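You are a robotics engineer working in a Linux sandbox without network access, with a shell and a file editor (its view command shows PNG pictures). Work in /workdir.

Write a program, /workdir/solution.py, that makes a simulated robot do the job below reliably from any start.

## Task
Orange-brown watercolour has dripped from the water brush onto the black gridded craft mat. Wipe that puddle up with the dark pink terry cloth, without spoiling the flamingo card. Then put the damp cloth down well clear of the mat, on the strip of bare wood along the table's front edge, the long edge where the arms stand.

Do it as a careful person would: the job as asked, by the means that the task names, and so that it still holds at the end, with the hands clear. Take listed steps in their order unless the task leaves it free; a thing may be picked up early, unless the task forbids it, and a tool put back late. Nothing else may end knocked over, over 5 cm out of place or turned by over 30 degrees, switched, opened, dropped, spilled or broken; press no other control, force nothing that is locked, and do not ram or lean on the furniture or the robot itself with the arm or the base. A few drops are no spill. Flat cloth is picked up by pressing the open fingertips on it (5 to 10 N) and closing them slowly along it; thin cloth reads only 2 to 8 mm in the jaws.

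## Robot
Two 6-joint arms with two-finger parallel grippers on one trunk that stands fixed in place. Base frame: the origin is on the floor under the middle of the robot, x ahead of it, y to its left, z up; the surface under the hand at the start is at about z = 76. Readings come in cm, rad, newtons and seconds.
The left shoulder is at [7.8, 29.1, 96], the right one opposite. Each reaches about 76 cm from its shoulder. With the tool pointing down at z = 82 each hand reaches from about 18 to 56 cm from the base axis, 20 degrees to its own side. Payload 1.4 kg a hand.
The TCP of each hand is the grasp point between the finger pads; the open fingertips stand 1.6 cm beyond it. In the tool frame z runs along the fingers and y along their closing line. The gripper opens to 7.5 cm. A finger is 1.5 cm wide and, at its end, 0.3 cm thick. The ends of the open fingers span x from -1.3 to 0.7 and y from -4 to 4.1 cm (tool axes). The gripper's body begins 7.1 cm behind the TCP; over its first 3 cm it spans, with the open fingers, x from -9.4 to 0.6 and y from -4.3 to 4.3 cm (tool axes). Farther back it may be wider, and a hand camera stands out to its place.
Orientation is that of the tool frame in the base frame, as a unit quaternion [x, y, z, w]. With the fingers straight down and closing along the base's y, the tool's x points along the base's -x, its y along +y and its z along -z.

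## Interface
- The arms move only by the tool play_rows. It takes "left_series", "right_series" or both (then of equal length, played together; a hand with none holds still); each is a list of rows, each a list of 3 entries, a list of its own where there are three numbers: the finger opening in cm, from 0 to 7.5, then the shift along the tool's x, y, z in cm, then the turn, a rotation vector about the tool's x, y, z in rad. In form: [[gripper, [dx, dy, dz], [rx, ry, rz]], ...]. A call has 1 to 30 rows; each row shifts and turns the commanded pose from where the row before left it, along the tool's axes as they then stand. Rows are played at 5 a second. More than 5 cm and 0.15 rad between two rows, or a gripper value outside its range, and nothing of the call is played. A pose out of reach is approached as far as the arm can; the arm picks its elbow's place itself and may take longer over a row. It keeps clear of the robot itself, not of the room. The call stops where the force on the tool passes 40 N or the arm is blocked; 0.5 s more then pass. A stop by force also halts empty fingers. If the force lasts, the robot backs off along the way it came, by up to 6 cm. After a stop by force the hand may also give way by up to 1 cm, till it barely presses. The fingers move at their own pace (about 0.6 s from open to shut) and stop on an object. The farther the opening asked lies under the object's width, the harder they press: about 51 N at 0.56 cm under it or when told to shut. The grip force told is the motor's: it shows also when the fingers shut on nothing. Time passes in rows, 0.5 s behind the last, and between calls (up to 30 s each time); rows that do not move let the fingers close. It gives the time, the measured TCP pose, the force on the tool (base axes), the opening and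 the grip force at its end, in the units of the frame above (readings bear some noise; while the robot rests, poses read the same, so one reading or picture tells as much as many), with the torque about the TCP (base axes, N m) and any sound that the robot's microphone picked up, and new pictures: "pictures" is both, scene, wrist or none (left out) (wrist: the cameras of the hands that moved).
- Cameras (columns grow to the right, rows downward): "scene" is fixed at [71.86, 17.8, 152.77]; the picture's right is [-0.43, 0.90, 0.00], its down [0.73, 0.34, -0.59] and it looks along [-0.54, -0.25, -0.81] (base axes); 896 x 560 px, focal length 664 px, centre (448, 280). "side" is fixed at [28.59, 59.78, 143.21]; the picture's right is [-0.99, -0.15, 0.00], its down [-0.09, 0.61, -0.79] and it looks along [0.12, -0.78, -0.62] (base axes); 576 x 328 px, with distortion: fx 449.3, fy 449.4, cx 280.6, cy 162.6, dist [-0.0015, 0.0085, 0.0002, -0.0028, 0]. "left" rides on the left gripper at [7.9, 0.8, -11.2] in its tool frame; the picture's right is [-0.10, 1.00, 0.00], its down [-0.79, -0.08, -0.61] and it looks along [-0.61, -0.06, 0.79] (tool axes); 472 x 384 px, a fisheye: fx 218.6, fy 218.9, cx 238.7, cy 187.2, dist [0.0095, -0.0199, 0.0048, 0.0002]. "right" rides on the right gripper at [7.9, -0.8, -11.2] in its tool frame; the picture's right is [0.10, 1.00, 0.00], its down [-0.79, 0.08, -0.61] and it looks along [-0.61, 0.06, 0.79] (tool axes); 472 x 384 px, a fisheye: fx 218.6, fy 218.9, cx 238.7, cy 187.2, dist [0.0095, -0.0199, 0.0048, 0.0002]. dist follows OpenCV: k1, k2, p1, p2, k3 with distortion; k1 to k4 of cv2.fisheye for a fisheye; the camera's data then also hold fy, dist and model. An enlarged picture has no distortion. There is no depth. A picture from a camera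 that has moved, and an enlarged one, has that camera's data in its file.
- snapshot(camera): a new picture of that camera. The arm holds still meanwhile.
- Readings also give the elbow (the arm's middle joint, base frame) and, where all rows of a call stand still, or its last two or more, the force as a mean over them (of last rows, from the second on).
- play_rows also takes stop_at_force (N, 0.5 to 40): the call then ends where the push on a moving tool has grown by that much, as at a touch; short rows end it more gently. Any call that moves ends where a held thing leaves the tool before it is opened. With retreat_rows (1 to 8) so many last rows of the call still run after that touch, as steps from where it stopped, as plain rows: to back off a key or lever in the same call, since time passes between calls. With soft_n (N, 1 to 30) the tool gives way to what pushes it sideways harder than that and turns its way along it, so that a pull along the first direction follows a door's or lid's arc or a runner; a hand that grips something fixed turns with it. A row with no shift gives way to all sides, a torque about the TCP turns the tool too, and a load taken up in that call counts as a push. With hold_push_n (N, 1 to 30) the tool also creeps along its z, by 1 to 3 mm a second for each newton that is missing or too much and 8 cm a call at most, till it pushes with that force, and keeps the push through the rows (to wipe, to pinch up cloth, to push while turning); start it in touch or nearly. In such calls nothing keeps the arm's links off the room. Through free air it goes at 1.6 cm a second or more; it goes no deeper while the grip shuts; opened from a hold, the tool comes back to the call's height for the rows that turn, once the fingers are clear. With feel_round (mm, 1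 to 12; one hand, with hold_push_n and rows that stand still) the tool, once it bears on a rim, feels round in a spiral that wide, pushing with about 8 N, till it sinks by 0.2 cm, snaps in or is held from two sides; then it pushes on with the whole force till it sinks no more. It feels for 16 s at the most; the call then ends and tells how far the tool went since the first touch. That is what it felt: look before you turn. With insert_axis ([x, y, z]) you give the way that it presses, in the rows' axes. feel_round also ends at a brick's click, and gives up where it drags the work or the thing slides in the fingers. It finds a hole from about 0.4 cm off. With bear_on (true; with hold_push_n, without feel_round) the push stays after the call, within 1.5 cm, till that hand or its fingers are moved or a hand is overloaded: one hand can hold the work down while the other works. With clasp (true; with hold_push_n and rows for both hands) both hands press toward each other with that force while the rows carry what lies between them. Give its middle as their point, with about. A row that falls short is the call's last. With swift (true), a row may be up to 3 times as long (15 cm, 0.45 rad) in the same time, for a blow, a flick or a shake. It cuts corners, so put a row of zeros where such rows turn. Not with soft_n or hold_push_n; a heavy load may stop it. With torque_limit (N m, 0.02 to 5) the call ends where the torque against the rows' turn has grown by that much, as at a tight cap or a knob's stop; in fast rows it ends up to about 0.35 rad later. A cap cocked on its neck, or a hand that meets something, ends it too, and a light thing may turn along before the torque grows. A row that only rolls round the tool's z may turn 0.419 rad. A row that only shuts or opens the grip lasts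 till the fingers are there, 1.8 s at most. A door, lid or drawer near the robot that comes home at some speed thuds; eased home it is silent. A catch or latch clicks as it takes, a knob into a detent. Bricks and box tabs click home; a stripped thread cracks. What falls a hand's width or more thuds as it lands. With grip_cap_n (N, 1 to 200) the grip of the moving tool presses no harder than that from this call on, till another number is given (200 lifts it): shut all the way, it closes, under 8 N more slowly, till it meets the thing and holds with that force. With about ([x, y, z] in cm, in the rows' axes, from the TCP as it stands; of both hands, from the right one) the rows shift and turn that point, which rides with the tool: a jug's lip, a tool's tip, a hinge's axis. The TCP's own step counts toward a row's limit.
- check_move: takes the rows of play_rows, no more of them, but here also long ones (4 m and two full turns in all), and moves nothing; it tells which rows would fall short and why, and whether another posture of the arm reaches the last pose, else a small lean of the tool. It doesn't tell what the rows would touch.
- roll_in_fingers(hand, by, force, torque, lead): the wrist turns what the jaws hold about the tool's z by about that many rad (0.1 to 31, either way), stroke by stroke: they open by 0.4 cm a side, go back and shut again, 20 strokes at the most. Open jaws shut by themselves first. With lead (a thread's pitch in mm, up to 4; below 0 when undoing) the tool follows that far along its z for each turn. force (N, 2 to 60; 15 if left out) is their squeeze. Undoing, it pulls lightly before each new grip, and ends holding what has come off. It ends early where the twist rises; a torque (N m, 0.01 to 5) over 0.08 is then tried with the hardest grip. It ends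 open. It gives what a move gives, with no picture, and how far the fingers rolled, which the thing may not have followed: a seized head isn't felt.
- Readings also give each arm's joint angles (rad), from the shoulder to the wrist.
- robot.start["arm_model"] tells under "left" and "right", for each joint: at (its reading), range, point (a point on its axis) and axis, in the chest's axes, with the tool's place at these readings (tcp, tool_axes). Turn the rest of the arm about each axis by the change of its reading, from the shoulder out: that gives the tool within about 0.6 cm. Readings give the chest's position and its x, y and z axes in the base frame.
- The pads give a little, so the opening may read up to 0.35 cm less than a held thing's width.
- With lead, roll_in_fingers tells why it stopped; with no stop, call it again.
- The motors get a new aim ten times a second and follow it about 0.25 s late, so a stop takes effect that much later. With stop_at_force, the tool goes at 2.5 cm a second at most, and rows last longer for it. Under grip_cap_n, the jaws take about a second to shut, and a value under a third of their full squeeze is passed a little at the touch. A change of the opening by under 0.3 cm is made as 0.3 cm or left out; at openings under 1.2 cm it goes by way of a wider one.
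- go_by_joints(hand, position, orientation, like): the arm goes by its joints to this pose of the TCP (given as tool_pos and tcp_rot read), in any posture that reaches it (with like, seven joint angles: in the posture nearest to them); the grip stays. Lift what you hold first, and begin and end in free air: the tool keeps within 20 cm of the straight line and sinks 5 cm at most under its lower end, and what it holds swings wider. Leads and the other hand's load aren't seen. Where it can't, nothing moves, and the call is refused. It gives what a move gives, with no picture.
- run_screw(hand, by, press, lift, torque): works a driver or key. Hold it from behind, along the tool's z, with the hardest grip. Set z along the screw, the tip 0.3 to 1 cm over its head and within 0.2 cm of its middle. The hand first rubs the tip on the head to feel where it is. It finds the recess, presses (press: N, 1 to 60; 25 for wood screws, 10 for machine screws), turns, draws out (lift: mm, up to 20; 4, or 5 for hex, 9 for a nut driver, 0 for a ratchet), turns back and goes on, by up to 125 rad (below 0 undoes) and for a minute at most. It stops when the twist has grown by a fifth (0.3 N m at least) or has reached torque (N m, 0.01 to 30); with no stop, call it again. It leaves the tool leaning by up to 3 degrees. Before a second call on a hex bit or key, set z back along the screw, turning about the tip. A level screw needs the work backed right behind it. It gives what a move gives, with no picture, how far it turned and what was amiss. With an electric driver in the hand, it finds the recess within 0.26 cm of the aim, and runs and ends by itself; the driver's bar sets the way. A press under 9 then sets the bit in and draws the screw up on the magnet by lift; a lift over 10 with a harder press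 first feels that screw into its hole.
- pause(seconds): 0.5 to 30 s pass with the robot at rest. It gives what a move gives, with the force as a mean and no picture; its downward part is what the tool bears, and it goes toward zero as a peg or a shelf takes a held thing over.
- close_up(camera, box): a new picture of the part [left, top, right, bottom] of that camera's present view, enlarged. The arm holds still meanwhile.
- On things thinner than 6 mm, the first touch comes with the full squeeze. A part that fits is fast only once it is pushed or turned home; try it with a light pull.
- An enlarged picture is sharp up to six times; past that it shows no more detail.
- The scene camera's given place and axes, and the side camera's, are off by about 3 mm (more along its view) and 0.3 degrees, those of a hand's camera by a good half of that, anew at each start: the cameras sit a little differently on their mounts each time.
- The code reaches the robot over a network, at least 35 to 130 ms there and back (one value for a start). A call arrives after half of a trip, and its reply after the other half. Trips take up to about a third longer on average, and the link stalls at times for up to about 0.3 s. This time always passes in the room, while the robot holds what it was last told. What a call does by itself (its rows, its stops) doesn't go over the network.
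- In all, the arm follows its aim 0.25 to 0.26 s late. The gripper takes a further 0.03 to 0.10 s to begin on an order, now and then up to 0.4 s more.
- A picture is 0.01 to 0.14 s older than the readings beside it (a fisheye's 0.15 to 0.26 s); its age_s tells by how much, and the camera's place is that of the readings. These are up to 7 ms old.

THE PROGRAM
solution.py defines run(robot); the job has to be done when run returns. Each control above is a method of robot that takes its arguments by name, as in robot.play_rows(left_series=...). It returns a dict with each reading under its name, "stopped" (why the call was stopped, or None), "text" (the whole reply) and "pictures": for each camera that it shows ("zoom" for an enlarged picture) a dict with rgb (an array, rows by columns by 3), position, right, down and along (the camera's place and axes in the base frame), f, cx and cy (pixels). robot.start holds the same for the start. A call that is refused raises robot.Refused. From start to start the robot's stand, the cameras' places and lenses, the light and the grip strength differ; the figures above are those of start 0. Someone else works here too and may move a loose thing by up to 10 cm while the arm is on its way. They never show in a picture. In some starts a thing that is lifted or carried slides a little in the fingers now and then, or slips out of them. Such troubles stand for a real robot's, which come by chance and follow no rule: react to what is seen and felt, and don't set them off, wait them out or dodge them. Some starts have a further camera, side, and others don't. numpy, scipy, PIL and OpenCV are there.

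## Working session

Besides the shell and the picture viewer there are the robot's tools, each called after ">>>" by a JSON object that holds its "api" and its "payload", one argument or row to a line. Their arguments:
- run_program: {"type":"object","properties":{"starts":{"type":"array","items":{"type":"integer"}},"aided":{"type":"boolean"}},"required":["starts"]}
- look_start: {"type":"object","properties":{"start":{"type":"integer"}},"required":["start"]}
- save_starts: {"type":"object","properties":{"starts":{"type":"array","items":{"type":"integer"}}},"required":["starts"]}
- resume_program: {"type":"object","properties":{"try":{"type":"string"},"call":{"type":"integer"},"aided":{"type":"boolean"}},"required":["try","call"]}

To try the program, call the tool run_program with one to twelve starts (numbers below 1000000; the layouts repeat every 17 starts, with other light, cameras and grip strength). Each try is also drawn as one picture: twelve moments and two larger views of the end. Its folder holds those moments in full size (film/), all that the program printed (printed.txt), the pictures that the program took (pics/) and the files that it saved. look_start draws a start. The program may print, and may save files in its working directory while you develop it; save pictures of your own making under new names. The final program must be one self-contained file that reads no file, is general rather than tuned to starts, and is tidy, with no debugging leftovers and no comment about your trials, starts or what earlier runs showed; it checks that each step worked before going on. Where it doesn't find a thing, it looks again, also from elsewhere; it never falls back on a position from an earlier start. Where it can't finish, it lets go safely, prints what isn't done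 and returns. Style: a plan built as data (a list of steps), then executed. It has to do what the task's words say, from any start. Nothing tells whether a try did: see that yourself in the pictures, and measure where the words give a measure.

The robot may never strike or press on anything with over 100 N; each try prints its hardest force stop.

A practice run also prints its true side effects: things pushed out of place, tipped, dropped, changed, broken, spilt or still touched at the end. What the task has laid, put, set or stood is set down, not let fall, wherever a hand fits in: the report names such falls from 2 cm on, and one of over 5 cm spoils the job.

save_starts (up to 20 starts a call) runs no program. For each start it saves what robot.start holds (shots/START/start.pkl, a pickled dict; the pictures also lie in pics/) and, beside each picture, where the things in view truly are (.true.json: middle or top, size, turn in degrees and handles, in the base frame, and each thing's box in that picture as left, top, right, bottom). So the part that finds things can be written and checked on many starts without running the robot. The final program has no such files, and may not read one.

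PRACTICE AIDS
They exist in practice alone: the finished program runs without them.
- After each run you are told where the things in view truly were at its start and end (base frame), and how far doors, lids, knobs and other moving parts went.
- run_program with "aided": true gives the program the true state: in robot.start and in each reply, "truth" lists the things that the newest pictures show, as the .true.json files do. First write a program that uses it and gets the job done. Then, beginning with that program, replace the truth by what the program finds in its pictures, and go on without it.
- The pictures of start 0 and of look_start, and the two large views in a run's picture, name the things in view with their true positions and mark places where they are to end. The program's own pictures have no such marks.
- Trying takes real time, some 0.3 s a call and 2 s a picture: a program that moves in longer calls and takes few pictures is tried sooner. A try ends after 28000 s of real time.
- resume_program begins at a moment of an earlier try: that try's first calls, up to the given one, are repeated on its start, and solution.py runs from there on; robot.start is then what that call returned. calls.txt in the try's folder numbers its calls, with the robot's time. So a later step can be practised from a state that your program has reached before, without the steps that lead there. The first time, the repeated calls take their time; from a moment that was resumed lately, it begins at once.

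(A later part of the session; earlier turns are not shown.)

View /workdir/w/t.jpg

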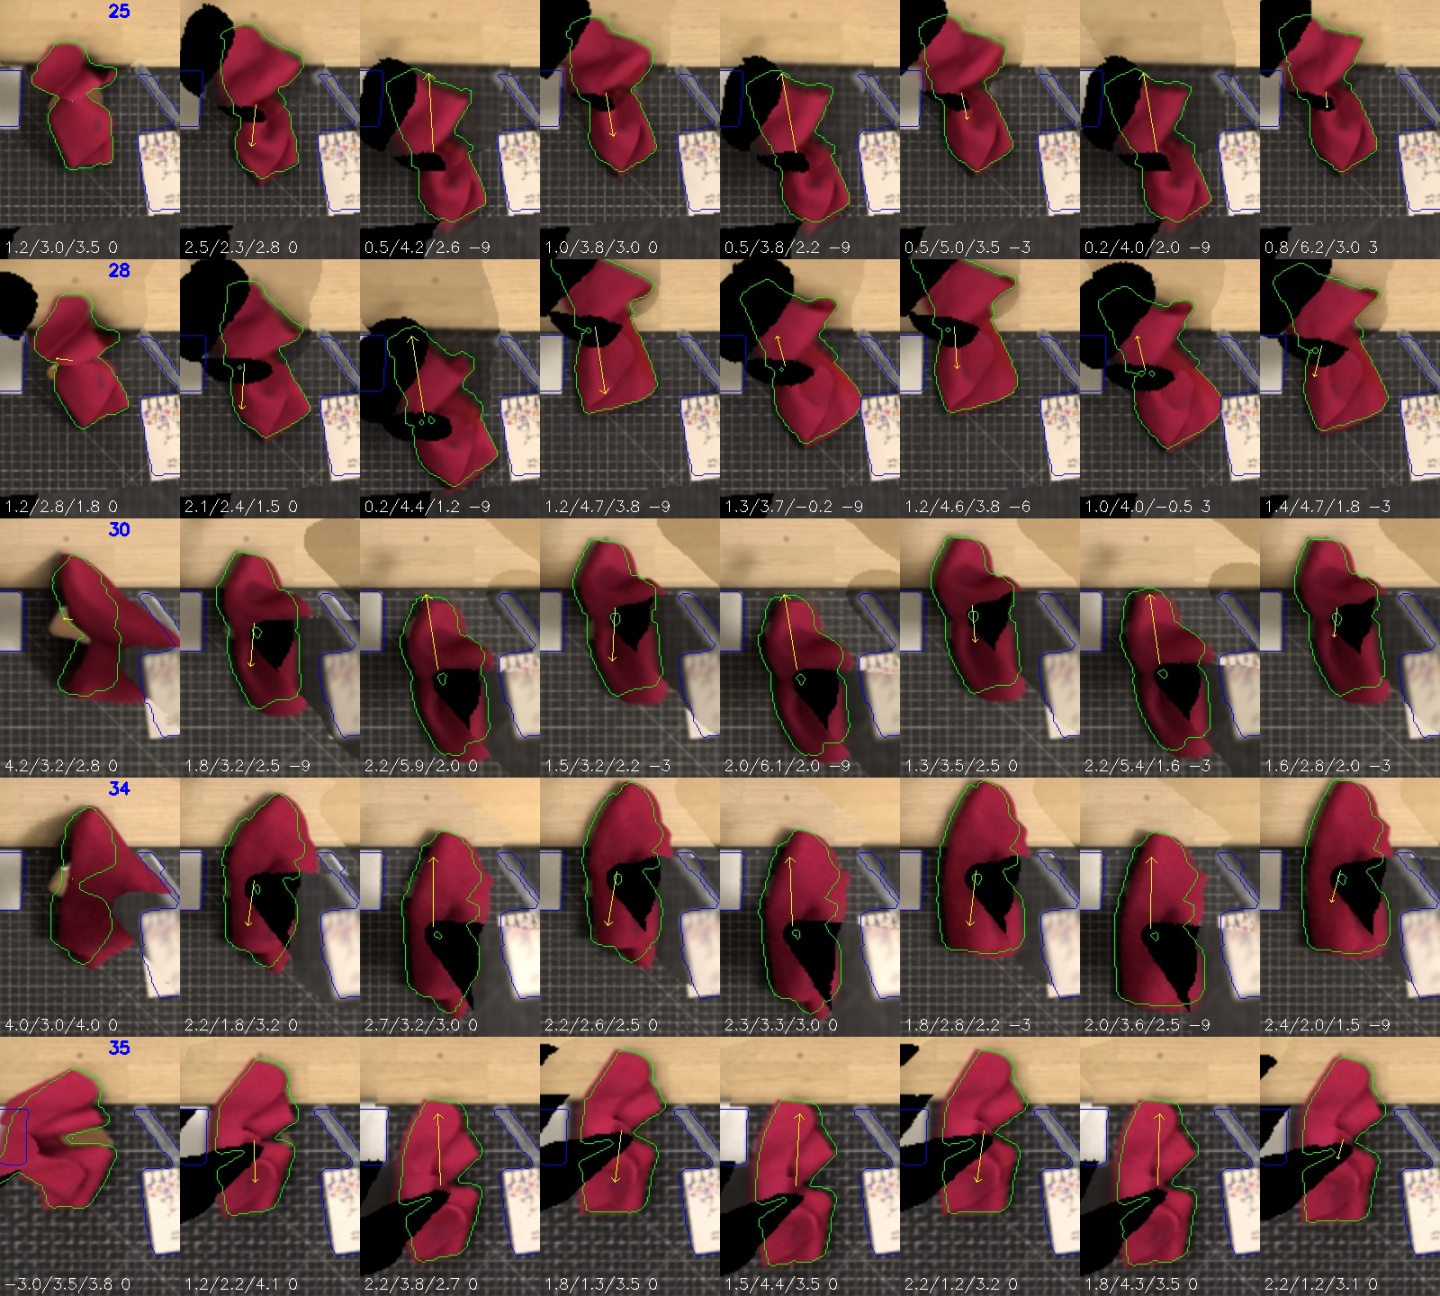

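```bash
cd /workdir; ls; ls w runs; cat w/mk.sh; cat w/p1_head.py
```

```text
pics
runs
shots
solution.py
start0
w
runs:
002_start3
003_start3
004_start3
005_start8
006_start17
006_start18
006_start19
006_start20
006_start21
006_start22
006_start23
006_start24
007_start17
007_start18
007_start19
008_start17
008_start18
008_start19
008_start25
008_start26
008_start27
009_start25
009_start27
009_start28
009_start29
009_start30
009_start34
009_start35
009_start37

w:
ba.py
cam.py
cat.py
dbg.py
e1.py
e2.py
e3.py
e4.py
e5.py
kin.py
lib0.py
m0.png
m1.png
m2.png
mk.sh
mont.py
p1_head.py
p1_v1.py
p1_v2.py
p2_body.py
p2_v1.py
p2_v2.py
pud.py
replay.py
rp
s17.jpg
s19.jpg
sol.py
strip.jpg
strip.py
sum.sh
t.jpg
t.png
tc.py
tp.py
tp0.py
tq.py
tr.py
ts.py
tv.py
#!/bin/bash
cd /workdir/w; cat p1_head.py p2_body.py "$@" > ../solution.py; cat p1_head.py p2_body.py > sol.py
"""Wipe the watercolour off the craft mat with the terry cloth, then lay the cloth on the bare wood.

Lengths are in cm and angles in degrees, in the robot's base frame.
"""
from collections import namedtuple

import cv2
import numpy as np
from scipy import ndimage
from scipy.optimize import least_squares
from scipy.spatial.transform import Rotation

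# The table.
TABLE_Z = 76.0
MAT_Z = 76.5
CLOTH_Z = 77.3

# The robot.
SIDES = {"right": -1, "left": 1}
ARM_FOOT = (6.0, 30.0, 96.0)            # the left arm's upright axis, at shoulder height
SHOULDER_OFFSET = 2.0
WRIST_IN_TOOL = (-4.3, 0.0, -16.7)
CAMERA_IN_TOOL = (7.9, 0.0, -11.2)
WRIST_LINK = 7.4
WRIST_GIVE = 0.2                        # outward slide of pressed fingertips per cm that they lie beyond the wrist
RISING_LAG = 0.7                        # a hand that has moved up rests this far under its aim
MAX_STRETCH = 50.4                      # shoulder to wrist, with the elbow still a little bent
PLINTH_FRONT = 15.7                     # the arms' plinth overhangs the table up to this x
HAND_ROOM = 7.5                         # from the TCP to the plinth
OPEN = 7.5
UP = np.array([0.0, 0.0, 1.0])

# The work. Heights are the TCP's; a lookout is the left hand's place, heading and lean, mirrored for the right.
LOOKOUTS = [((26, 26, 110), -30, 32), ((36, 18, 108), -10, 35), ((24, 36, 106), 0, 15)]
TOUCH_Z = MAT_Z + 2.0
HOVER_Z = MAT_Z + 6.5
CARRY_Z = MAT_Z + 15.0
PINCH_PUSH, WIPE_PUSH, SET_DOWN_PUSH = 5, 3, 2
RELEASE_OPENING = 4.5
PAD_HALF_LENGTH, PAD_HALF_WIDTH = 10.0, 5.5
STROKE, SWEEP = 6.5, 2.5                # how far the strokes go along the lane and across it, to either side
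BERTH = 2.0                             # the room that the pad should leave to any thing
THIN_BERTH, CARD_BERTH = 1.0, 2.0       # more for thin things, which roll at a touch, and for the printed card
LANDING_CAUTION = 1.5                   # and more again for these while the pad's outline is still unknown
SOAK_SECONDS = 1.6
STAIN_WARMTH, STAIN_AREA = 0.02, 0.75   # the faintest and smallest trace that is wiped again
SPOT_FROM_MAT = 16.5                    # of the cloth's middle
CLEAR_OF_MAT = 4.0                      # of its nearest edge
MOST_SLIPS = 4

# The map: a grid on the table, with x down its rows and y along its columns.
CELL = 0.25
GRID = np.stack(np.meshgrid(np.arange(PLINTH_FRONT + 1.3, 88, CELL), np.arange(-50, 50, CELL),
                            indexing="ij"), axis=-1)


class CannotFinish(Exception):
    """The job can't be carried on."""


class ClothLost(Exception):
    """The cloth is not in the hand, though a step still needs it there."""


# ---------------------------------------------------------------- geometry

def direction(heading):
    return np.array([np.cos(np.radians(heading)), np.sin(np.radians(heading))])


def axis_gap(a, b):
    """The smaller turn from one undirected line to another."""
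    return (b - a + 90) % 180 - 90


def level_turn(angle):
    return Rotation.from_rotvec(angle * UP, degrees=True)


def at_height(xy, z):
    xy = np.asarray(xy, float)[..., :2]
    return np.concatenate([xy, np.full(xy.shape[:-1] + (1,), z)], axis=-1)


def tool_rotation(heading, lean):
    """Fingers down, their tips swung toward the heading by lean, closing level across the heading."""
    return Rotation.from_euler("ZY", [heading, 180 - lean], degrees=True)


def arm_foot(hand):
    return np.array(ARM_FOOT) * [1, SIDES[hand], 1]


def arm_points(hand, position, rotation):
    """Shoulder, upper wrist, lower wrist and the arm's outward direction, for one or many TCP places."""
    lower = position + rotation.apply(WRIST_IN_TOOL)
    outward = (lower - arm_foot(hand)) * [1, 1, 0]
    outward /= np.linalg.norm(outward, axis=-1, keepdims=True)
    fingers = rotation.apply(UP)
    link = outward * (outward @ fingers)[..., None] + UP * fingers[2]
    upper = lower - WRIST_LINK * link / np.linalg.norm(link, axis=-1, keepdims=True)
    return arm_foot(hand) + SHOULDER_OFFSET * outward, upper, lower, outward


def in_reach(hand, positions, rotation):
    """Whether the hand gets there without a stretched elbow or a wrung wrist, and clear of the plinth."""
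    shoulder, upper, _, outward = arm_points(hand, positions, rotation)
    ahead = np.cross(rotation.apply([0, 1, 0]), UP)
    return ((np.linalg.norm(upper - shoulder, axis=-1) <= MAX_STRETCH) & (outward @ ahead > -0.1)
            & (positions[..., 0] > PLINTH_FRONT + HAND_ROOM - 0.5)
            & (positions[..., 0] + rotation.apply(CAMERA_IN_TOOL)[0] > PLINTH_FRONT + 4))


def nearest_in_reach(hand, position, rotation):
    """This place, drawn in toward the arm by as much as the elbow needs to stay bent."""
    for _ in range(20):
        shoulder, upper, _, outward = arm_points(hand, position, rotation)
        if np.linalg.norm(upper - shoulder) > MAX_STRETCH:
            position = position - 0.5 * outward
    return position


def least_lean(hand, positions, heading):
    """The least lean with which the hand reaches all these places, or None."""
    return next((lean for lean in range(16, 41, 2)
                 if in_reach(hand, np.array(positions), tool_rotation(heading, lean)).all()), None)


def arm_balls(hand, position, rotation, opening, elbow):
    """Balls (x, y, z, radius) that together cover the arm."""
    def on_tool(*point):
        return position + rotation.apply(point)

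    shoulder, upper, lower, outward = arm_points(hand, position, rotation)
    rods = [(shoulder - 10 * UP, shoulder, 5, 5), (shoulder, elbow, 5, 6), (elbow + 4 * UP, upper + 3 * UP, 7, 6),
            (upper, lower + 4 * outward, 5.5, 5), (lower, on_tool(-4.3, 0, -11), 4, 4),
            (on_tool(-3, 0, -15), on_tool(9, 0, -12.5), 1.5, 2.5)]
    for x in (-1.0, -4.5, -8.0):
        rods.append((on_tool(x, -5, -8), on_tool(x, 5, -8), 2.2, 2.2))
        for side in (-1, 1):
            rods.append((on_tool(-0.3, side * opening / 2, 1), on_tool(x, side * (opening / 2 + 1), -5.5), 1.3, 2.2))
    return np.vstack([np.linspace([*a, ra], [*b, rb], 10) for a, b, ra, rb in rods])


# ---------------------------------------------------------------- masks on the map

def disc(radius):
    size = 2 * round(radius / CELL) + 1
    return cv2.getStructuringElement(cv2.MORPH_ELLIPSE, (size, size))


def grow(mask, radius):
    return cv2.dilate(mask.astype(np.uint8), disc(radius)) > 0


def shrink(mask, radius):
    return cv2.erode(mask.astype(np.uint8), disc(radius)) > 0


def despeckle(mask, radius):
    return grow(shrink(mask, radius), radius)


def area(mask):
    return mask.sum() * CELL ** 2


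def largest_patch(mask):
    labels, count = ndimage.label(mask)
    return labels == 1 + np.argmax(np.bincount(labels.ravel())[1:]) if count else mask


def patches_over(mask, least_area):
    labels, _ = ndimage.label(mask)
    return mask & (np.bincount(labels.ravel())[labels] * CELL ** 2 >= least_area)


def distance_to(mask):
    return cv2.distanceTransform((~mask).astype(np.uint8), cv2.DIST_L2, 5) * CELL


def clearance(mask):
    """The distance to a mask, below zero inside it."""
    return np.minimum(distance_to(mask), 100) - distance_to(~mask)


def value_at(field, points):
    cells = (np.asarray(points) - GRID[0, 0]) / CELL
    return ndimage.map_coordinates(field, np.moveaxis(cells, -1, 0), order=1, mode="nearest")


def outline(mask):
    return GRID[mask & ~shrink(mask, CELL)][::2]


def long_axis(mask):
    """The middle of a patch and the heading of its length."""
    points = GRID[mask]
    x, y = np.linalg.eigh(np.cov(points.T))[1][:, 1]
    return points.mean(axis=0), np.degrees(np.arctan2(y, x))


def best_span(values, scores):
    """The interval of values whose scores have the largest sum."""
    start = values.min()
    total = np.r_[0, np.cumsum(np.bincount(np.round((values - start) / CELL).astype(int), scores))]
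    end = np.argmax(total - np.minimum.accumulate(total))
    return start + CELL * (np.array([np.argmin(total[:end + 1]), end]) - 0.5)


def best_rectangle(score):
    """The mask of the rectangle, at any heading, over which the score has the largest sum."""
    def fit(heading, stride):
        scores = score[::stride, ::stride]
        sides = [GRID[::stride, ::stride] @ direction(heading + turn) for turn in (0, 90)]
        bands = [np.ones(scores.shape, bool), abs(sides[1] - np.median(sides[1][scores > 0])) < 15]
        for i in (0, 1, 0, 1):
            low, high = best_span(sides[i][bands[1 - i]], scores[bands[1 - i]])
            bands[i] = (sides[i] >= low - 0.1) & (sides[i] <= max(high, low + 1))
        return bands[0] & bands[1]

    if not (score[::3, ::3] > 0).any():
        return score > 0
    return fit(max(range(-45, 45), key=lambda heading: score[::3, ::3][fit(heading, 3)].sum()), 1)


# ---------------------------------------------------------------- colours

WOOD_RGB = np.array([200.0, 166.0, 120.0])      # every picture is balanced so that the table has this colour


def tints(rgb):
    """Brightness, warmth (red over blue) and redness (red over green)."""
    red, green, blue = np.moveaxis(rgb, -1, 0)
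    total = red + green + blue + 15
    return total / 3, (red - blue) / total, (red - green) / total


def is_cloth(rgb):
    _, warmth, redness = tints(rgb)
    return (redness > 0.25) & (redness > warmth - 0.03)


def is_wood(rgb):
    brightness, warmth, redness = tints(rgb)
    return (brightness > 50) & (warmth > 0.08) & (warmth < 0.3) & (redness > 0.01) & (redness < 0.7 * warmth)


def is_mat(rgb):
    brightness, warmth, redness = tints(rgb)
    grey = (brightness > 5) & (brightness < 130) & (warmth < 0.09) & (abs(redness) < 0.15)
    return grey & (brightness < np.median(brightness[grey]) + 28) if grey.any() else grey


def is_paint(rgb):
    _, warmth, redness = tints(rgb)
    return (warmth > 0.15) & (redness > 0.2 * warmth) & (redness < 0.75 * warmth)


# ---------------------------------------------------------------- pictures

def project(picture, points):
    """The columns and rows at which these points show, and their distances from the camera."""
    offset = points - picture["position"]
    x, y, z = (offset @ picture[axis] for axis in ("right", "down", "along"))
    k = picture.get("dist")
    if picture.get("model") == "fisheye":
        radius = np.hypot(x, y) + 1e-9
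        angle = np.arctan2(radius, z)
        scale = angle * np.polyval([*k[::-1], 1], np.minimum(angle, 1.5) ** 2) / radius
        a, b = x * scale, y * scale
    else:
        a, b = np.clip([x, y] / np.maximum(z, 1e-3), -3, 3)
        if k is not None:
            r2 = a * a + b * b
            scale = 1 + r2 * (k[0] + r2 * (k[1] + r2 * k[4]))
            a, b = (a * scale + 2 * k[2] * a * b + k[3] * (r2 + 2 * a * a),
                    b * scale + 2 * k[3] * a * b + k[2] * (r2 + 2 * b * b))
    return (picture["f"] * a + picture["cx"], picture.get("fy", picture["f"]) * b + picture["cy"],
            np.linalg.norm(offset, axis=-1))


def free_pixels(picture, balls):
    """1 where the picture shows the room, 0 where it shows the robot or the lens's dark rim."""
    free = np.ones(picture["rgb"].shape[:2], np.uint8)
    if picture.get("model") == "fisheye":
        rows, columns = np.indices(free.shape)
        free[np.hypot(columns - picture["cx"], rows - picture["cy"]) > picture["f"]] = 0
    for column, row, distance, radius in zip(*project(picture, balls[:, :3]), balls[:, 3]):
        if distance > radius + 3:
            cv2.circle(free, (int(column), int(row)), int(1.1 * picture["f"] * radius / distance) + 3, 0, -1)
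    return free


def from_above(picture, image, z):
    """An image in this picture's pixels, redrawn on the map as if all that it shows lay at height z."""
    columns, rows, _ = project(picture, at_height(GRID, z))
    return cv2.remap(image, columns.astype(np.float32), rows.astype(np.float32), cv2.INTER_LINEAR)


def corrected(picture, change):
    """The picture with its camera turned (degrees about x, y, z) and shifted by these six numbers."""
    turn = Rotation.from_rotvec(change[:3], degrees=True)
    axes = {axis: turn.apply(picture[axis]) for axis in ("right", "down", "along")}
    return {**picture, **axes, "position": picture["position"] + change[3:]}


class View:
    """One picture laid onto the map: colours at the mat's height, the cloth, and the cells seen."""

    def __init__(self, picture, balls):
        self.picture = picture
        self.free = free_pixels(picture, balls)
        self.image = cv2.GaussianBlur(picture["rgb"].astype(np.float32), (0, 0), 0.7)
        self.redraw(np.zeros(6), np.ones(3))
        wood = self.rgb[self.seen & is_wood(self.rgb)]
        if len(wood) > 500:
            self.redraw(self.change, WOOD_RGB / np.median(wood, axis=0))

    def redraw(self, change, gain):
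        """Draw the map with this correction of the camera's place and of its colours."""
        self.change, self.gain = change, gain
        picture, image = corrected(self.picture, change), (self.image * gain).astype(np.float32)
        self.rgb = from_above(picture, image, MAT_Z)
        self.seen = shrink(from_above(picture, self.free, MAT_Z), 0.75)
        self.cloth = is_cloth(from_above(picture, image, CLOTH_Z))

    def align(self, rgb, seen):
        """Correct a hand camera's place, which is read some degrees off, so that it agrees with a map."""
        shared = shrink(self.seen & seen, 2.5)[::4, ::4]
        if shared.sum() < 600:
            return
        points = at_height(GRID[::4, ::4][shared], MAT_Z)

        def mismatch(change, warmth, wanted):
            columns, rows, _ = project(corrected(self.picture, change), points)
            found = ndimage.map_coordinates(warmth, [rows, columns], order=1, mode="nearest")
            return np.r_[found - wanted, 0.005 * change[:3], 0.03 * change[3:]]

        change = np.zeros(6)
        for blur in (5, 1.5):
            warmth, wanted = (cv2.GaussianBlur(tints(colours)[1].astype(float), (0, 0), blur)
                              for colours in (self.image * self.gain, rgb))
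            change = least_squares(mismatch, change, args=(warmth, wanted[::4, ::4][shared]),
                                   loss="soft_l1", f_scale=0.03, max_nfev=15, ftol=1e-4).x
        self.redraw(change, self.gain * rgb[::4, ::4][shared].mean(axis=0) / self.rgb[::4, ::4][shared].mean(axis=0))

    def find_things(self, mat):
        """The things on the mat and the wood, the cloth aside, the print on them, and where both can be told."""
        plain = cv2.medianBlur(self.rgb, 5)
        known = shrink(self.seen, 0.5) & ~grow(despeckle(is_cloth(plain), 0.75), 1.0)
        bare = is_mat(plain * (known & mat)[..., None]) | (is_wood(plain) & ~shrink(mat, 2.0))
        mat_edge = grow(mat, 1.0) & ~shrink(mat, 0.5)
        things = known & ~bare & ~mat_edge
        green = self.rgb[..., 1]
        inked = green < 0.94 * cv2.morphologyEx(green, cv2.MORPH_CLOSE, disc(1.0))
        return things, shrink(things, 1.25) & inked, known


class Survey:
    """Several views joined into one map; each cell comes from the first view that sees it."""

    def __init__(self, views, earlier=None):
        self.views = views
        self.rgb = np.zeros(GRID.shape[:2] + (3,), np.float32)
        self.seen = np.zeros(GRID.shape[:2], bool)
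        pink = np.zeros_like(self.seen)
        for camera, view in views.items():
            if camera in SIDES:
                old = earlier and earlier.views.get(camera)
                if old and np.linalg.norm(view.picture["position"] - old.picture["position"]) < 0.3:
                    view.redraw(old.change, old.gain)
                else:
                    view.align(self.rgb, self.seen)
            fresh = view.seen & ~self.seen
            self.rgb[fresh] = view.rgb[fresh]
            pink |= view.cloth & fresh
            self.seen |= fresh
        self.cloth = ndimage.binary_fill_holes(largest_patch(despeckle(shrink(grow(pink, 0.5), 0.5), 0.5)))
        self.plain = cv2.medianBlur(self.rgb, 5)

    def cloth_moved_since(self, earlier):
        """Whether any camera shows the cloth elsewhere than it did."""
        for camera, view in self.views.items():
            old = earlier.views[camera]
            changed = (view.cloth ^ old.cloth) & view.seen & old.seen & grow(earlier.cloth, 10.0)
            if area(despeckle(changed, 0.5)) > 15:
                return True
        return False

    def find_mat(self):
        """The rectangle that holds the most black and the least wood."""
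        score = (is_mat(self.plain) - 1.5 * is_wood(self.plain)) * self.seen
        return best_rectangle(score)

    def find_puddle(self, mat):
        """The paint on the mat, with the glints on it."""
        inside = shrink(mat, 0.75) & self.seen & ~grow(is_cloth(self.plain), 0.5)
        paint = largest_patch(despeckle(is_paint(self.plain) & inside, 0.75))
        return largest_patch(grow(paint, 2.0) & inside & ~is_mat(self.plain))

    def find_things(self, mat):
        """The things and the print that two cameras agree on, as glare shows in one only, and the ground known."""
        things, printed, known = np.sum([view.find_things(mat) for view in self.views.values()], axis=0) >= 2
        known = shrink(grow(known | (self.seen & is_wood(self.plain)), 1.0), 1.0)
        return patches_over(despeckle(things, 0.25), 3.0), patches_over(printed, 0.5), known

    def find_pad(self, near):
        """Where the held cloth lies on the table: what some camera shows pink and none shows bare."""
        pink = np.any([view.cloth for view in self.views.values()], axis=0)
        bare = np.any([view.seen & ~grow(view.cloth, 0.25) for view in self.views.values()], axis=0)
        return patches_over(despeckle(pink & ~bare & (np.linalg.norm(GRID - near, axis=-1) < 25), 0.5), 4.0)

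    def find_stain(self, ground):
        """How much warmer in colour each cell of this bare ground is than most of it, and the cells seen."""
        ground = ground & shrink(self.seen, 0.75) & ~grow(is_cloth(self.plain), 1.5)
        warmth = cv2.GaussianBlur(tints(self.plain)[1], (0, 0), 1)
        return (warmth - np.percentile(warmth[ground], 40) if ground.any() else warmth) * ground, ground
```

```bash
cd /workdir; cat w/p2_body.py
```

```text
# ---------------------------------------------------------------- the robot

class Arm:
    """One arm, with the pose and the finger opening that it was last told."""

    def __init__(self, rig, hand):
        self.rig, self.hand = rig, hand
        self.grip = min(self.opening, OPEN)
        self.trust_readings()

    @property
    def position(self):
        return np.array(self.rig.reading[self.hand + "_tool_pos"], float)

    @property
    def rotation(self):
        return Rotation.from_quat(self.rig.reading[self.hand + "_tcp_rot"])

    @property
    def opening(self):
        return self.rig.reading[self.hand + "_opening"]

    @property
    def holding(self):
        return self.grip == 0 and self.opening > 0.15

    def trust_readings(self):
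        self.aim, self.aim_rotation = self.position, self.rotation

    def balls(self):
        elbow = np.array(self.rig.reading[self.hand + "_elbow"], float)
        return arm_balls(self.hand, self.position, self.rotation, self.opening, elbow)

    def rows(self, to=None, rotation=None, grip=None, speed=14.0, seconds=0.2):
        """Rows that go straight to this pose and opening; they become the arm's aim."""
        to = self.aim if to is None else np.array(to, float)
        rotation = self.aim_rotation if rotation is None else rotation
        grip = self.grip if grip is None else grip
        shift, turn = to - self.aim, (self.aim_rotation.inv() * rotation).as_rotvec()
        count = int(np.ceil(5 * max(seconds, np.linalg.norm(shift) / speed, np.linalg.norm(turn) / 0.6)))
        rows = [[float(self.grip + (grip - self.grip) * ((i + 1) / count)),
                 (self.aim_rotation * Rotation.from_rotvec(turn * i / count)).inv().apply(shift / count).tolist(),
                 (turn / count).tolist()] for i in range(count)]
        rows[-1][0] = float(grip)
        self.aim, self.aim_rotation, self.grip = to, rotation, grip
        return rows

    def play(self, rows, push=None):
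        """Play rows, pressing straight down with a push in newtons if one is given; False if cut short."""
        options = {}
        if push:
            options = {"hold_push_n": push, "insert_axis": self.aim_rotation.inv().apply(-UP).tolist()}
        held = self.holding and rows[0][0] == 0
        ran = self.rig.play({self.hand: rows}, **options)
        if not ran:
            self.trust_readings()
        if held and not self.holding:
            raise ClothLost
        return ran

    def move(self, to, rotation=None, speed=14.0):
        """Go through free air, and see that the hand gets there."""
        rotation = self.aim_rotation if rotation is None else rotation
        for _ in range(2):
            if self.play(self.rows(to, rotation, speed=speed)) and np.linalg.norm(self.position - to) < 3.0:
                return
            self.trust_readings()
        raise CannotFinish(f"the {self.hand} hand does not get to {np.round(to)}")

    def rise(self):
        """Come straight off the table. Pressing has sunk the aim by an unknown depth, so it is read anew."""
        for _ in range(3):
            above = nearest_in_reach(self.hand, at_height(self.position, HOVER_Z + 1), self.aim_rotation)
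            height = self.aim[2]
            self.play(self.rows(at_height(above, height + 4), speed=7) + self.rows(at_height(above, height + 8)))
            self.trust_readings()
            if self.position[2] > MAT_Z + 4:
                break
        self.aim = self.aim + RISING_LAG * UP


class Rig:
    """The two arms and the cameras."""

    def __init__(self, robot):
        self.robot, self.reading = robot, robot.start
        self.arms = {hand: Arm(self, hand) for hand in SIDES}
        self.cameras = [name for name in ("scene", "side", *SIDES) if name in robot.start["pictures"]]

    def play(self, rows, **options):
        """Play rows of one hand or both; False if they were cut short."""
        for first in range(0, max(map(len, rows.values())), 30):
            series = {hand + "_series": part[first:first + 30] for hand, part in rows.items()}
            self.reading = self.robot.play_rows(**series, **options)
            if self.reading["stopped"]:
                return False
        return True

    def go_to_lookout(self, lookout):
        """Raise the empty hands out of the fixed cameras' way, with their own cameras on the table."""
        for arm in self.arms.values():
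            if arm.position[2] < HOVER_Z and not arm.holding:
                arm.rise()
        (x, y, z), heading, lean = lookout
        goals = {hand: (np.array([x, side * y, z]), tool_rotation(side * heading, lean))
                 for hand, side in SIDES.items() if not self.arms[hand].holding}
        rows = {hand: self.arms[hand].rows(*goal, grip=OPEN, speed=20) for hand, goal in goals.items()
                if np.linalg.norm(self.arms[hand].position - goal[0]) > 2.5}
        if rows:
            count = max(map(len, rows.values()))
            still = [OPEN, [0, 0, 0], [0, 0, 0]]
            self.play({hand: part + [still] * (count - len(part)) for hand, part in rows.items()})
            for hand in rows:
                self.arms[hand].trust_readings()

    def balls(self):
        return np.vstack([arm.balls() for arm in self.arms.values()])

    def picture(self, camera):
        return self.robot.snapshot(camera=camera)["pictures"][camera]

    def views(self, without=None):
        return {name: View(self.picture(name), self.balls()) for name in self.cameras if name != without}

    def close_view(self, picture, camera, region):
        """An enlarged view of a region of the map, or None if the picture doesn't hold it."""
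        columns, rows, _ = project(picture, at_height(GRID[region], MAT_Z))
        height, width = picture["rgb"].shape[:2]
        box = np.clip([columns.min(), rows.min(), columns.max(), rows.max()], 0, [width, height] * 2).astype(int)
        if (box[2:] - box[:2]).min() < 20:
            return None
        return View(self.robot.close_up(camera=camera, box=box.tolist())["pictures"]["zoom"], self.balls())


# ---------------------------------------------------------------- choices

Pinch = namedtuple("Pinch", "hand place heading lean skew")
Lane = namedtuple("Lane", "start heading rotation ends")
Spot = namedtuple("Spot", "place heading lean")


def choose_pinch(cloth, things):
    """Where to pinch: in the middle and across the width, which gathers the cloth into a long, narrow pad."""
    middle, axis = long_axis(cloth)
    places = GRID[::2, ::2][cloth[::2, ::2]]
    depth, free = distance_to(~cloth), distance_to(things)
    off_middle = abs((places - middle) @ direction(axis + 90)) + 0.6 * abs((places - middle) @ direction(axis))
    best_cost, best = np.inf, None
    for heading in range(-120, 121, 5):
        tips = [places + side * OPEN / 2 * direction(heading + 90) for side in (-1, 1)]
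        cost = off_middle + 0.15 * off_middle ** 2 + 0.06 * abs(axis_gap(heading, axis))
        cost += sum(3 * np.maximum(0, 1.2 - value_at(depth, tip)) + 4 * (value_at(free, tip) < 1) for tip in tips)
        skew = np.clip(axis_gap(heading, axis) / 2, -15, 15)     # the jaws draw the cloth halfway into line
        for hand in SIDES:
            for lean in range(12, 45, 4):
                rotation = tool_rotation(heading, lean)
                total = cost + 0.03 * lean + 0.4 * max(0, lean - 36)
                total[~in_reach(hand, at_height(places, HOVER_Z), rotation)] = np.inf
                if total.min() < best_cost:
                    best_cost, best = total.min(), Pinch(hand, places[np.argmin(total)], heading, lean, skew)
    return best


def choose_lane(pinch, paint, mat, room):
    """The line over the paint along which the pad has most room, and the ends of the strokes along it."""
    middle = GRID[paint].mean(axis=0)
    on_mat = distance_to(~mat)
    steps = np.arange(-STROKE, STROKE + 0.1, 0.5)
    best_cost, best = np.inf, None
    for heading in range(-90, 91, 2):
        ahead, left = direction(heading), direction(heading + 90)
        inside = np.r_[0, steps[value_at(on_mat, middle + steps[:, None] * ahead) > 1.0]]
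        back, forth = inside.min(), inside.max()
        spine = middle + np.arange(back - PAD_HALF_LENGTH, forth + PAD_HALF_LENGTH)[:, None] * ahead
        ends = [middle + along * ahead + across * left for across in (0, -SWEEP, SWEEP) for along in (forth, back)]
        lean = least_lean(pinch.hand, [*at_height(ends[:2], HOVER_Z), at_height(middle, CARRY_Z)], heading - pinch.skew)
        if lean is None:
            continue
        rotation = tool_rotation(heading - pinch.skew, lean)
        for offset in np.arange(-4, 4.1, 0.25):
            crowding = np.exp(PAD_HALF_WIDTH - value_at(room, spine + offset * left)).sum()
            cost = crowding + 0.02 * offset ** 2 + 0.01 * lean
            if cost < best_cost:
                best_cost, best = cost, Lane(middle + offset * left, heading, rotation, ends)
    return best


def choose_stroke(arm, pad, room, wanted, heading):
    """The shift and turn nearest to the wanted shift with which the pad, as it lies, keeps or gains its berth."""
    here, ahead, left = arm.position[:2], direction(heading), direction(heading + 90)
    cut, aside = (steps.ravel() for steps in np.meshgrid(np.linspace(0, 0.5, 6) * (wanted @ ahead),
                                                         np.arange(-6, 6.1, 0.25)))
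    shifts = wanted - cut[:, None] * ahead + aside[:, None] * left
    rim = outline(pad)
    room_now = value_at(room, rim).min(initial=BERTH)
    best_cost, best = np.inf, (np.zeros(2), 0)
    for turn in range(-9, 10, 3):
        cost = 2 * abs(cut) + abs(aside) + 0.2 * abs(turn)
        cost[~in_reach(arm.hand, at_height(here + shifts, TOUCH_Z), level_turn(turn) * arm.aim_rotation)] = np.inf
        for share in (0.25, 0.5, 0.75, 1.0):
            turned = here + level_turn(share * turn).apply(at_height(rim - here, 0))[:, :2]
            least_room = value_at(room, turned + share * shifts[:, None]).min(axis=1, initial=BERTH)
            cost += 3 * np.maximum(0, room_now + share * (BERTH - room_now) - least_room) ** 2
        if cost.min() < best_cost:
            best_cost, best = cost.min(), (shifts[np.argmin(cost)], turn)
    return best


def choose_spot(hand, mat, wood):
    """Where the cloth can lie lengthwise on the bare wood between the arms' plinth and the mat."""
    mat_middle, axis = long_axis(mat)
    heading = -SIDES[hand] * 90 + (axis % 180 - 90)
    from_mat, room = distance_to(mat), distance_to(~wood)
    places = GRID[::2, ::4].reshape(-1, 2)
    farthest = GRID[mat][:, 0].min() - CLEAR_OF_MAT - PAD_HALF_WIDTH
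    places = places[(places[:, 0] > PLINTH_FRONT + HAND_ROOM) & (places[:, 0] < farthest)]
    spine = places[:, None] + np.linspace(-1, 1, 7)[:, None] * (PAD_HALF_LENGTH - 3) * direction(heading)
    cost = (abs(value_at(from_mat, spine).min(axis=1) - SPOT_FROM_MAT) + 0.05 * abs(places[:, 1] - mat_middle[1])
            + 0.8 * np.maximum(0, 9 - value_at(room, spine).min(axis=1)))
    for place in places[np.argsort(cost)[:300]]:
        lean = least_lean(hand, [at_height(place, CARRY_Z), at_height(place, TOUCH_Z)], heading)
        if lean is not None:
            return Spot(place, heading, lean)
    return None


# ---------------------------------------------------------------- the job

class Job:
    """What is known of the table, and the steps of the job with their checks."""

    def __init__(self, robot):
        self.rig = Rig(robot)
        self.arm = self.pinch = self.latest = None
        self.mat = self.wood = self.puddle = self.paint = self.things = self.printed = np.zeros(GRID.shape[:2], bool)

    def look(self, without=None):
        """Survey the table and bring what is known of the things on it up to date."""
        self.latest = Survey(self.rig.views(without), self.latest)
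        if self.mat.any():
            self.note_things()
        return self.latest

    def note_things(self):
        things, printed, known = self.latest.find_things(self.mat)
        self.printed = self.printed | printed
        self.things = (self.things | things) & ~grow(self.puddle | self.paint, 2.0)
        self.wood = (self.wood | known) & ~self.mat & ~self.things

    def room_to_delicate_things(self):
        thin = patches_over(despeckle(self.things & ~despeckle(self.things, 2.0), 0.25), 3.0)
        card = despeckle(ndimage.binary_propagation(self.printed & self.things, mask=self.things), 1.25)
        return np.minimum(clearance(thin) - THIN_BERTH, clearance(card) - CARD_BERTH)

    def room(self, caution=0.0):
        return np.minimum(clearance(self.things), self.room_to_delicate_things() - caution)

    def find_pad(self):
        return Survey(self.rig.views(without=self.arm.hand), self.latest).find_pad(near=self.arm.position[:2])

    def search(self, found):
        """Survey from one lookout after another until one shows what is sought."""
        for lookout in LOOKOUTS:
            self.rig.go_to_lookout(lookout)
            if found(self.look()):
                return True
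        return False

    def find_cloth(self):
        if not self.search(lambda survey: area(survey.cloth) > 60):
            raise CannotFinish("the cloth is nowhere to be seen")
        return self.latest.cloth

    def find_puddle(self):
        def found(survey):
            mat = survey.find_mat()
            puddle = survey.find_puddle(mat)
            if area(mat) < 600 or area(puddle) < 3:
                return False
            self.mat, self.puddle, self.paint = mat, puddle, puddle
            self.note_things()
            return True

        self.search(found)

    def puddle_is_found(self):
        return self.puddle.any()

    def pick_up(self):
        self.pinch = pinch = choose_pinch(self.find_cloth(), self.things)
        if pinch is None:
            raise CannotFinish("the cloth is out of reach")
        self.arm = arm = self.rig.arms[pinch.hand]
        before = self.latest
        arm.move(at_height(pinch.place, HOVER_Z), tool_rotation(pinch.heading, pinch.lean), speed=18)
        if self.look(without=arm.hand).cloth_moved_since(before):
            print("The cloth has been moved; looking again.")
            arm.rise()
            return
        arm.play(arm.rows(at_height(pinch.place, TOUCH_Z), speed=6))
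        _, wrist, _, outward = arm_points(arm.hand, arm.aim, arm.aim_rotation)
        give = WRIST_GIVE * ((arm.aim - wrist) @ outward) * outward
        arm.play(arm.rows(arm.aim - 0.5 * give, seconds=1.6) + arm.rows(arm.aim - 0.5 * give, grip=0, seconds=3.0)
                 + arm.rows(seconds=0.8), push=PINCH_PUSH)
        arm.rise()
        if arm.holding:
            self.lift()

    def lift(self):
        arm = self.arm
        arm.move(nearest_in_reach(arm.hand, at_height(arm.aim, CARRY_Z), arm.aim_rotation), speed=8)

    def cloth_is_held(self):
        return self.arm is not None and self.arm.holding

    def wipe(self):
        self.look(without=self.arm.hand)
        lane = choose_lane(self.pinch, self.paint, self.mat, self.room(LANDING_CAUTION))
        if lane is None:
            raise CannotFinish("the puddle is out of reach")
        self.lower_onto(lane)
        for end in [*lane.ends, (lane.start + lane.ends[0]) / 2]:
            if not self.stroke(end, lane.heading):
                break
        self.arm.rise()
        self.lift()
        self.carry_to_wood()

    def lower_onto(self, lane):
        """Cover the paint from above and let it soak in, so that no stroke pushes it along."""
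        arm = self.arm
        arm.move(at_height(lane.start, CARRY_Z), lane.rotation)
        arm.move(at_height(lane.start, HOVER_Z + 1), speed=7)
        shift, turn = choose_stroke(arm, self.find_pad(), self.room_to_delicate_things(), np.zeros(2), lane.heading)
        arm.play(arm.rows(at_height(lane.start + shift, HOVER_Z + 1), level_turn(turn) * lane.rotation, speed=7)
                 + arm.rows(at_height(arm.aim, TOUCH_Z + 0.5), speed=7) + arm.rows(seconds=SOAK_SECONDS))
        arm.play(arm.rows(seconds=1.4), push=WIPE_PUSH)

    def stroke(self, end, heading):
        """Slide the pad toward this end, allowing for the way that the pressed wrist gives to one side."""
        arm, here, left = self.arm, self.arm.position[:2], direction(heading + 90)
        shift, turn = choose_stroke(arm, self.find_pad(), self.room(), end - here, heading)
        drift = ((here - arm.aim[:2]) @ left) * left
        goal = at_height(here + shift - drift, arm.aim[2])
        return arm.play(arm.rows(goal, level_turn(turn) * arm.aim_rotation, speed=6))

    def carry_to_wood(self):
        """Bring the cloth over its place, off the mat before it is turned, so that it passes over no card."""
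        arm = self.arm
        spot = choose_spot(arm.hand, self.mat, self.wood)
        if spot is None:
            raise CannotFinish("no bare wood is in reach")
        off_mat = GRID[self.mat][:, 0].min() - 8
        if arm.aim[0] > off_mat:
            arm.move([off_mat, arm.aim[1], CARRY_Z])
        if np.linalg.norm(arm.aim[:2] - spot.place) > 1.5:
            arm.move(at_height(spot.place, CARRY_Z), tool_rotation(spot.heading, spot.lean))

    def mat_is_clean(self):
        region = grow(self.puddle, 8.0)
        ground = region & shrink(self.mat, 1.25) & ~grow(self.things, 1.5)
        for camera in self.rig.cameras:
            view = None if camera == self.arm.hand else self.rig.close_view(self.rig.picture(camera), camera, region)
            if view is None:
                continue
            stain, seen = Survey({"close-up": view}).find_stain(ground)
            if area(seen & self.puddle) > 0.8 * area(self.puddle):
                left_over = patches_over(stain > STAIN_WARMTH, STAIN_AREA)
                if left_over.any():
                    self.paint = left_over
                return not left_over.any()
        return False

    def put_down(self):
        self.look(without=self.arm.hand)
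        self.carry_to_wood()
        self.lay_down_here()

    def lay_down_here(self):
        arm = self.arm
        arm.play(arm.rows(at_height(arm.aim, TOUCH_Z), speed=7))
        arm.play(arm.rows(seconds=1.0), push=SET_DOWN_PUSH)
        arm.play(arm.rows(arm.aim + UP, grip=RELEASE_OPENING, seconds=1.2) + arm.rows(seconds=0.4))
        arm.rise()
        arm.move(at_height(arm.aim, CARRY_Z + 2))

    def cloth_is_put_away(self):
        cloth = self.find_cloth()
        in_front = GRID[cloth][:, 0].max() < GRID[self.mat][:, 0].min()
        return in_front and distance_to(self.mat)[cloth].min() > CLEAR_OF_MAT

    def let_go(self):
        """Set down whatever is still held and take the hands away."""
        if self.cloth_is_held():
            self.lay_down_here()
        self.rig.go_to_lookout(LOOKOUTS[0])


# ---------------------------------------------------------------- the plan

Step = namedtuple("Step", "name action check tries needs vital")

PICK_UP = Step("pick up the cloth", Job.pick_up, Job.cloth_is_held, tries=7, needs=None, vital=True)
PLAN = [
    Step("find the puddle on the mat", Job.find_puddle, Job.puddle_is_found, tries=2, needs=None, vital=True),
    PICK_UP,
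    Step("wipe up the puddle", Job.wipe, Job.mat_is_clean, tries=3, needs=PICK_UP, vital=False),
    Step("put the cloth on the bare wood", Job.put_down, Job.cloth_is_put_away, tries=3, needs=PICK_UP, vital=True),
]


def carry_out(step, job):
    """Do a step until its check passes, first doing again the step that it needs where that no longer holds."""
    failures = slips = 0
    while failures < step.tries and slips <= MOST_SLIPS:
        if step.needs and not step.needs.check(job) and not carry_out(step.needs, job):
            raise CannotFinish(f"could not {step.needs.name}")
        try:
            step.action(job)
        except ClothLost:
            print("The cloth slipped out of the fingers.")
            slips += 1
            continue
        if step.check(job):
            return True
        failures += 1
    return False


def run(robot):
    job = Job(robot)
    undone = list(PLAN)
    try:
        for step in PLAN:
            if carry_out(step, job):
                undone.remove(step)
            elif step.vital:
                break
    except (CannotFinish, robot.Refused) as trouble:
        print("Stopped:", trouble)
    try:
        job.let_go()
    except (CannotFinish, ClothLost, robot.Refused) as trouble:
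        print("The hands could not be taken clear:", trouble)
    print("Not done: " + "; ".join(step.name for step in undone) if undone else "Done.")
```

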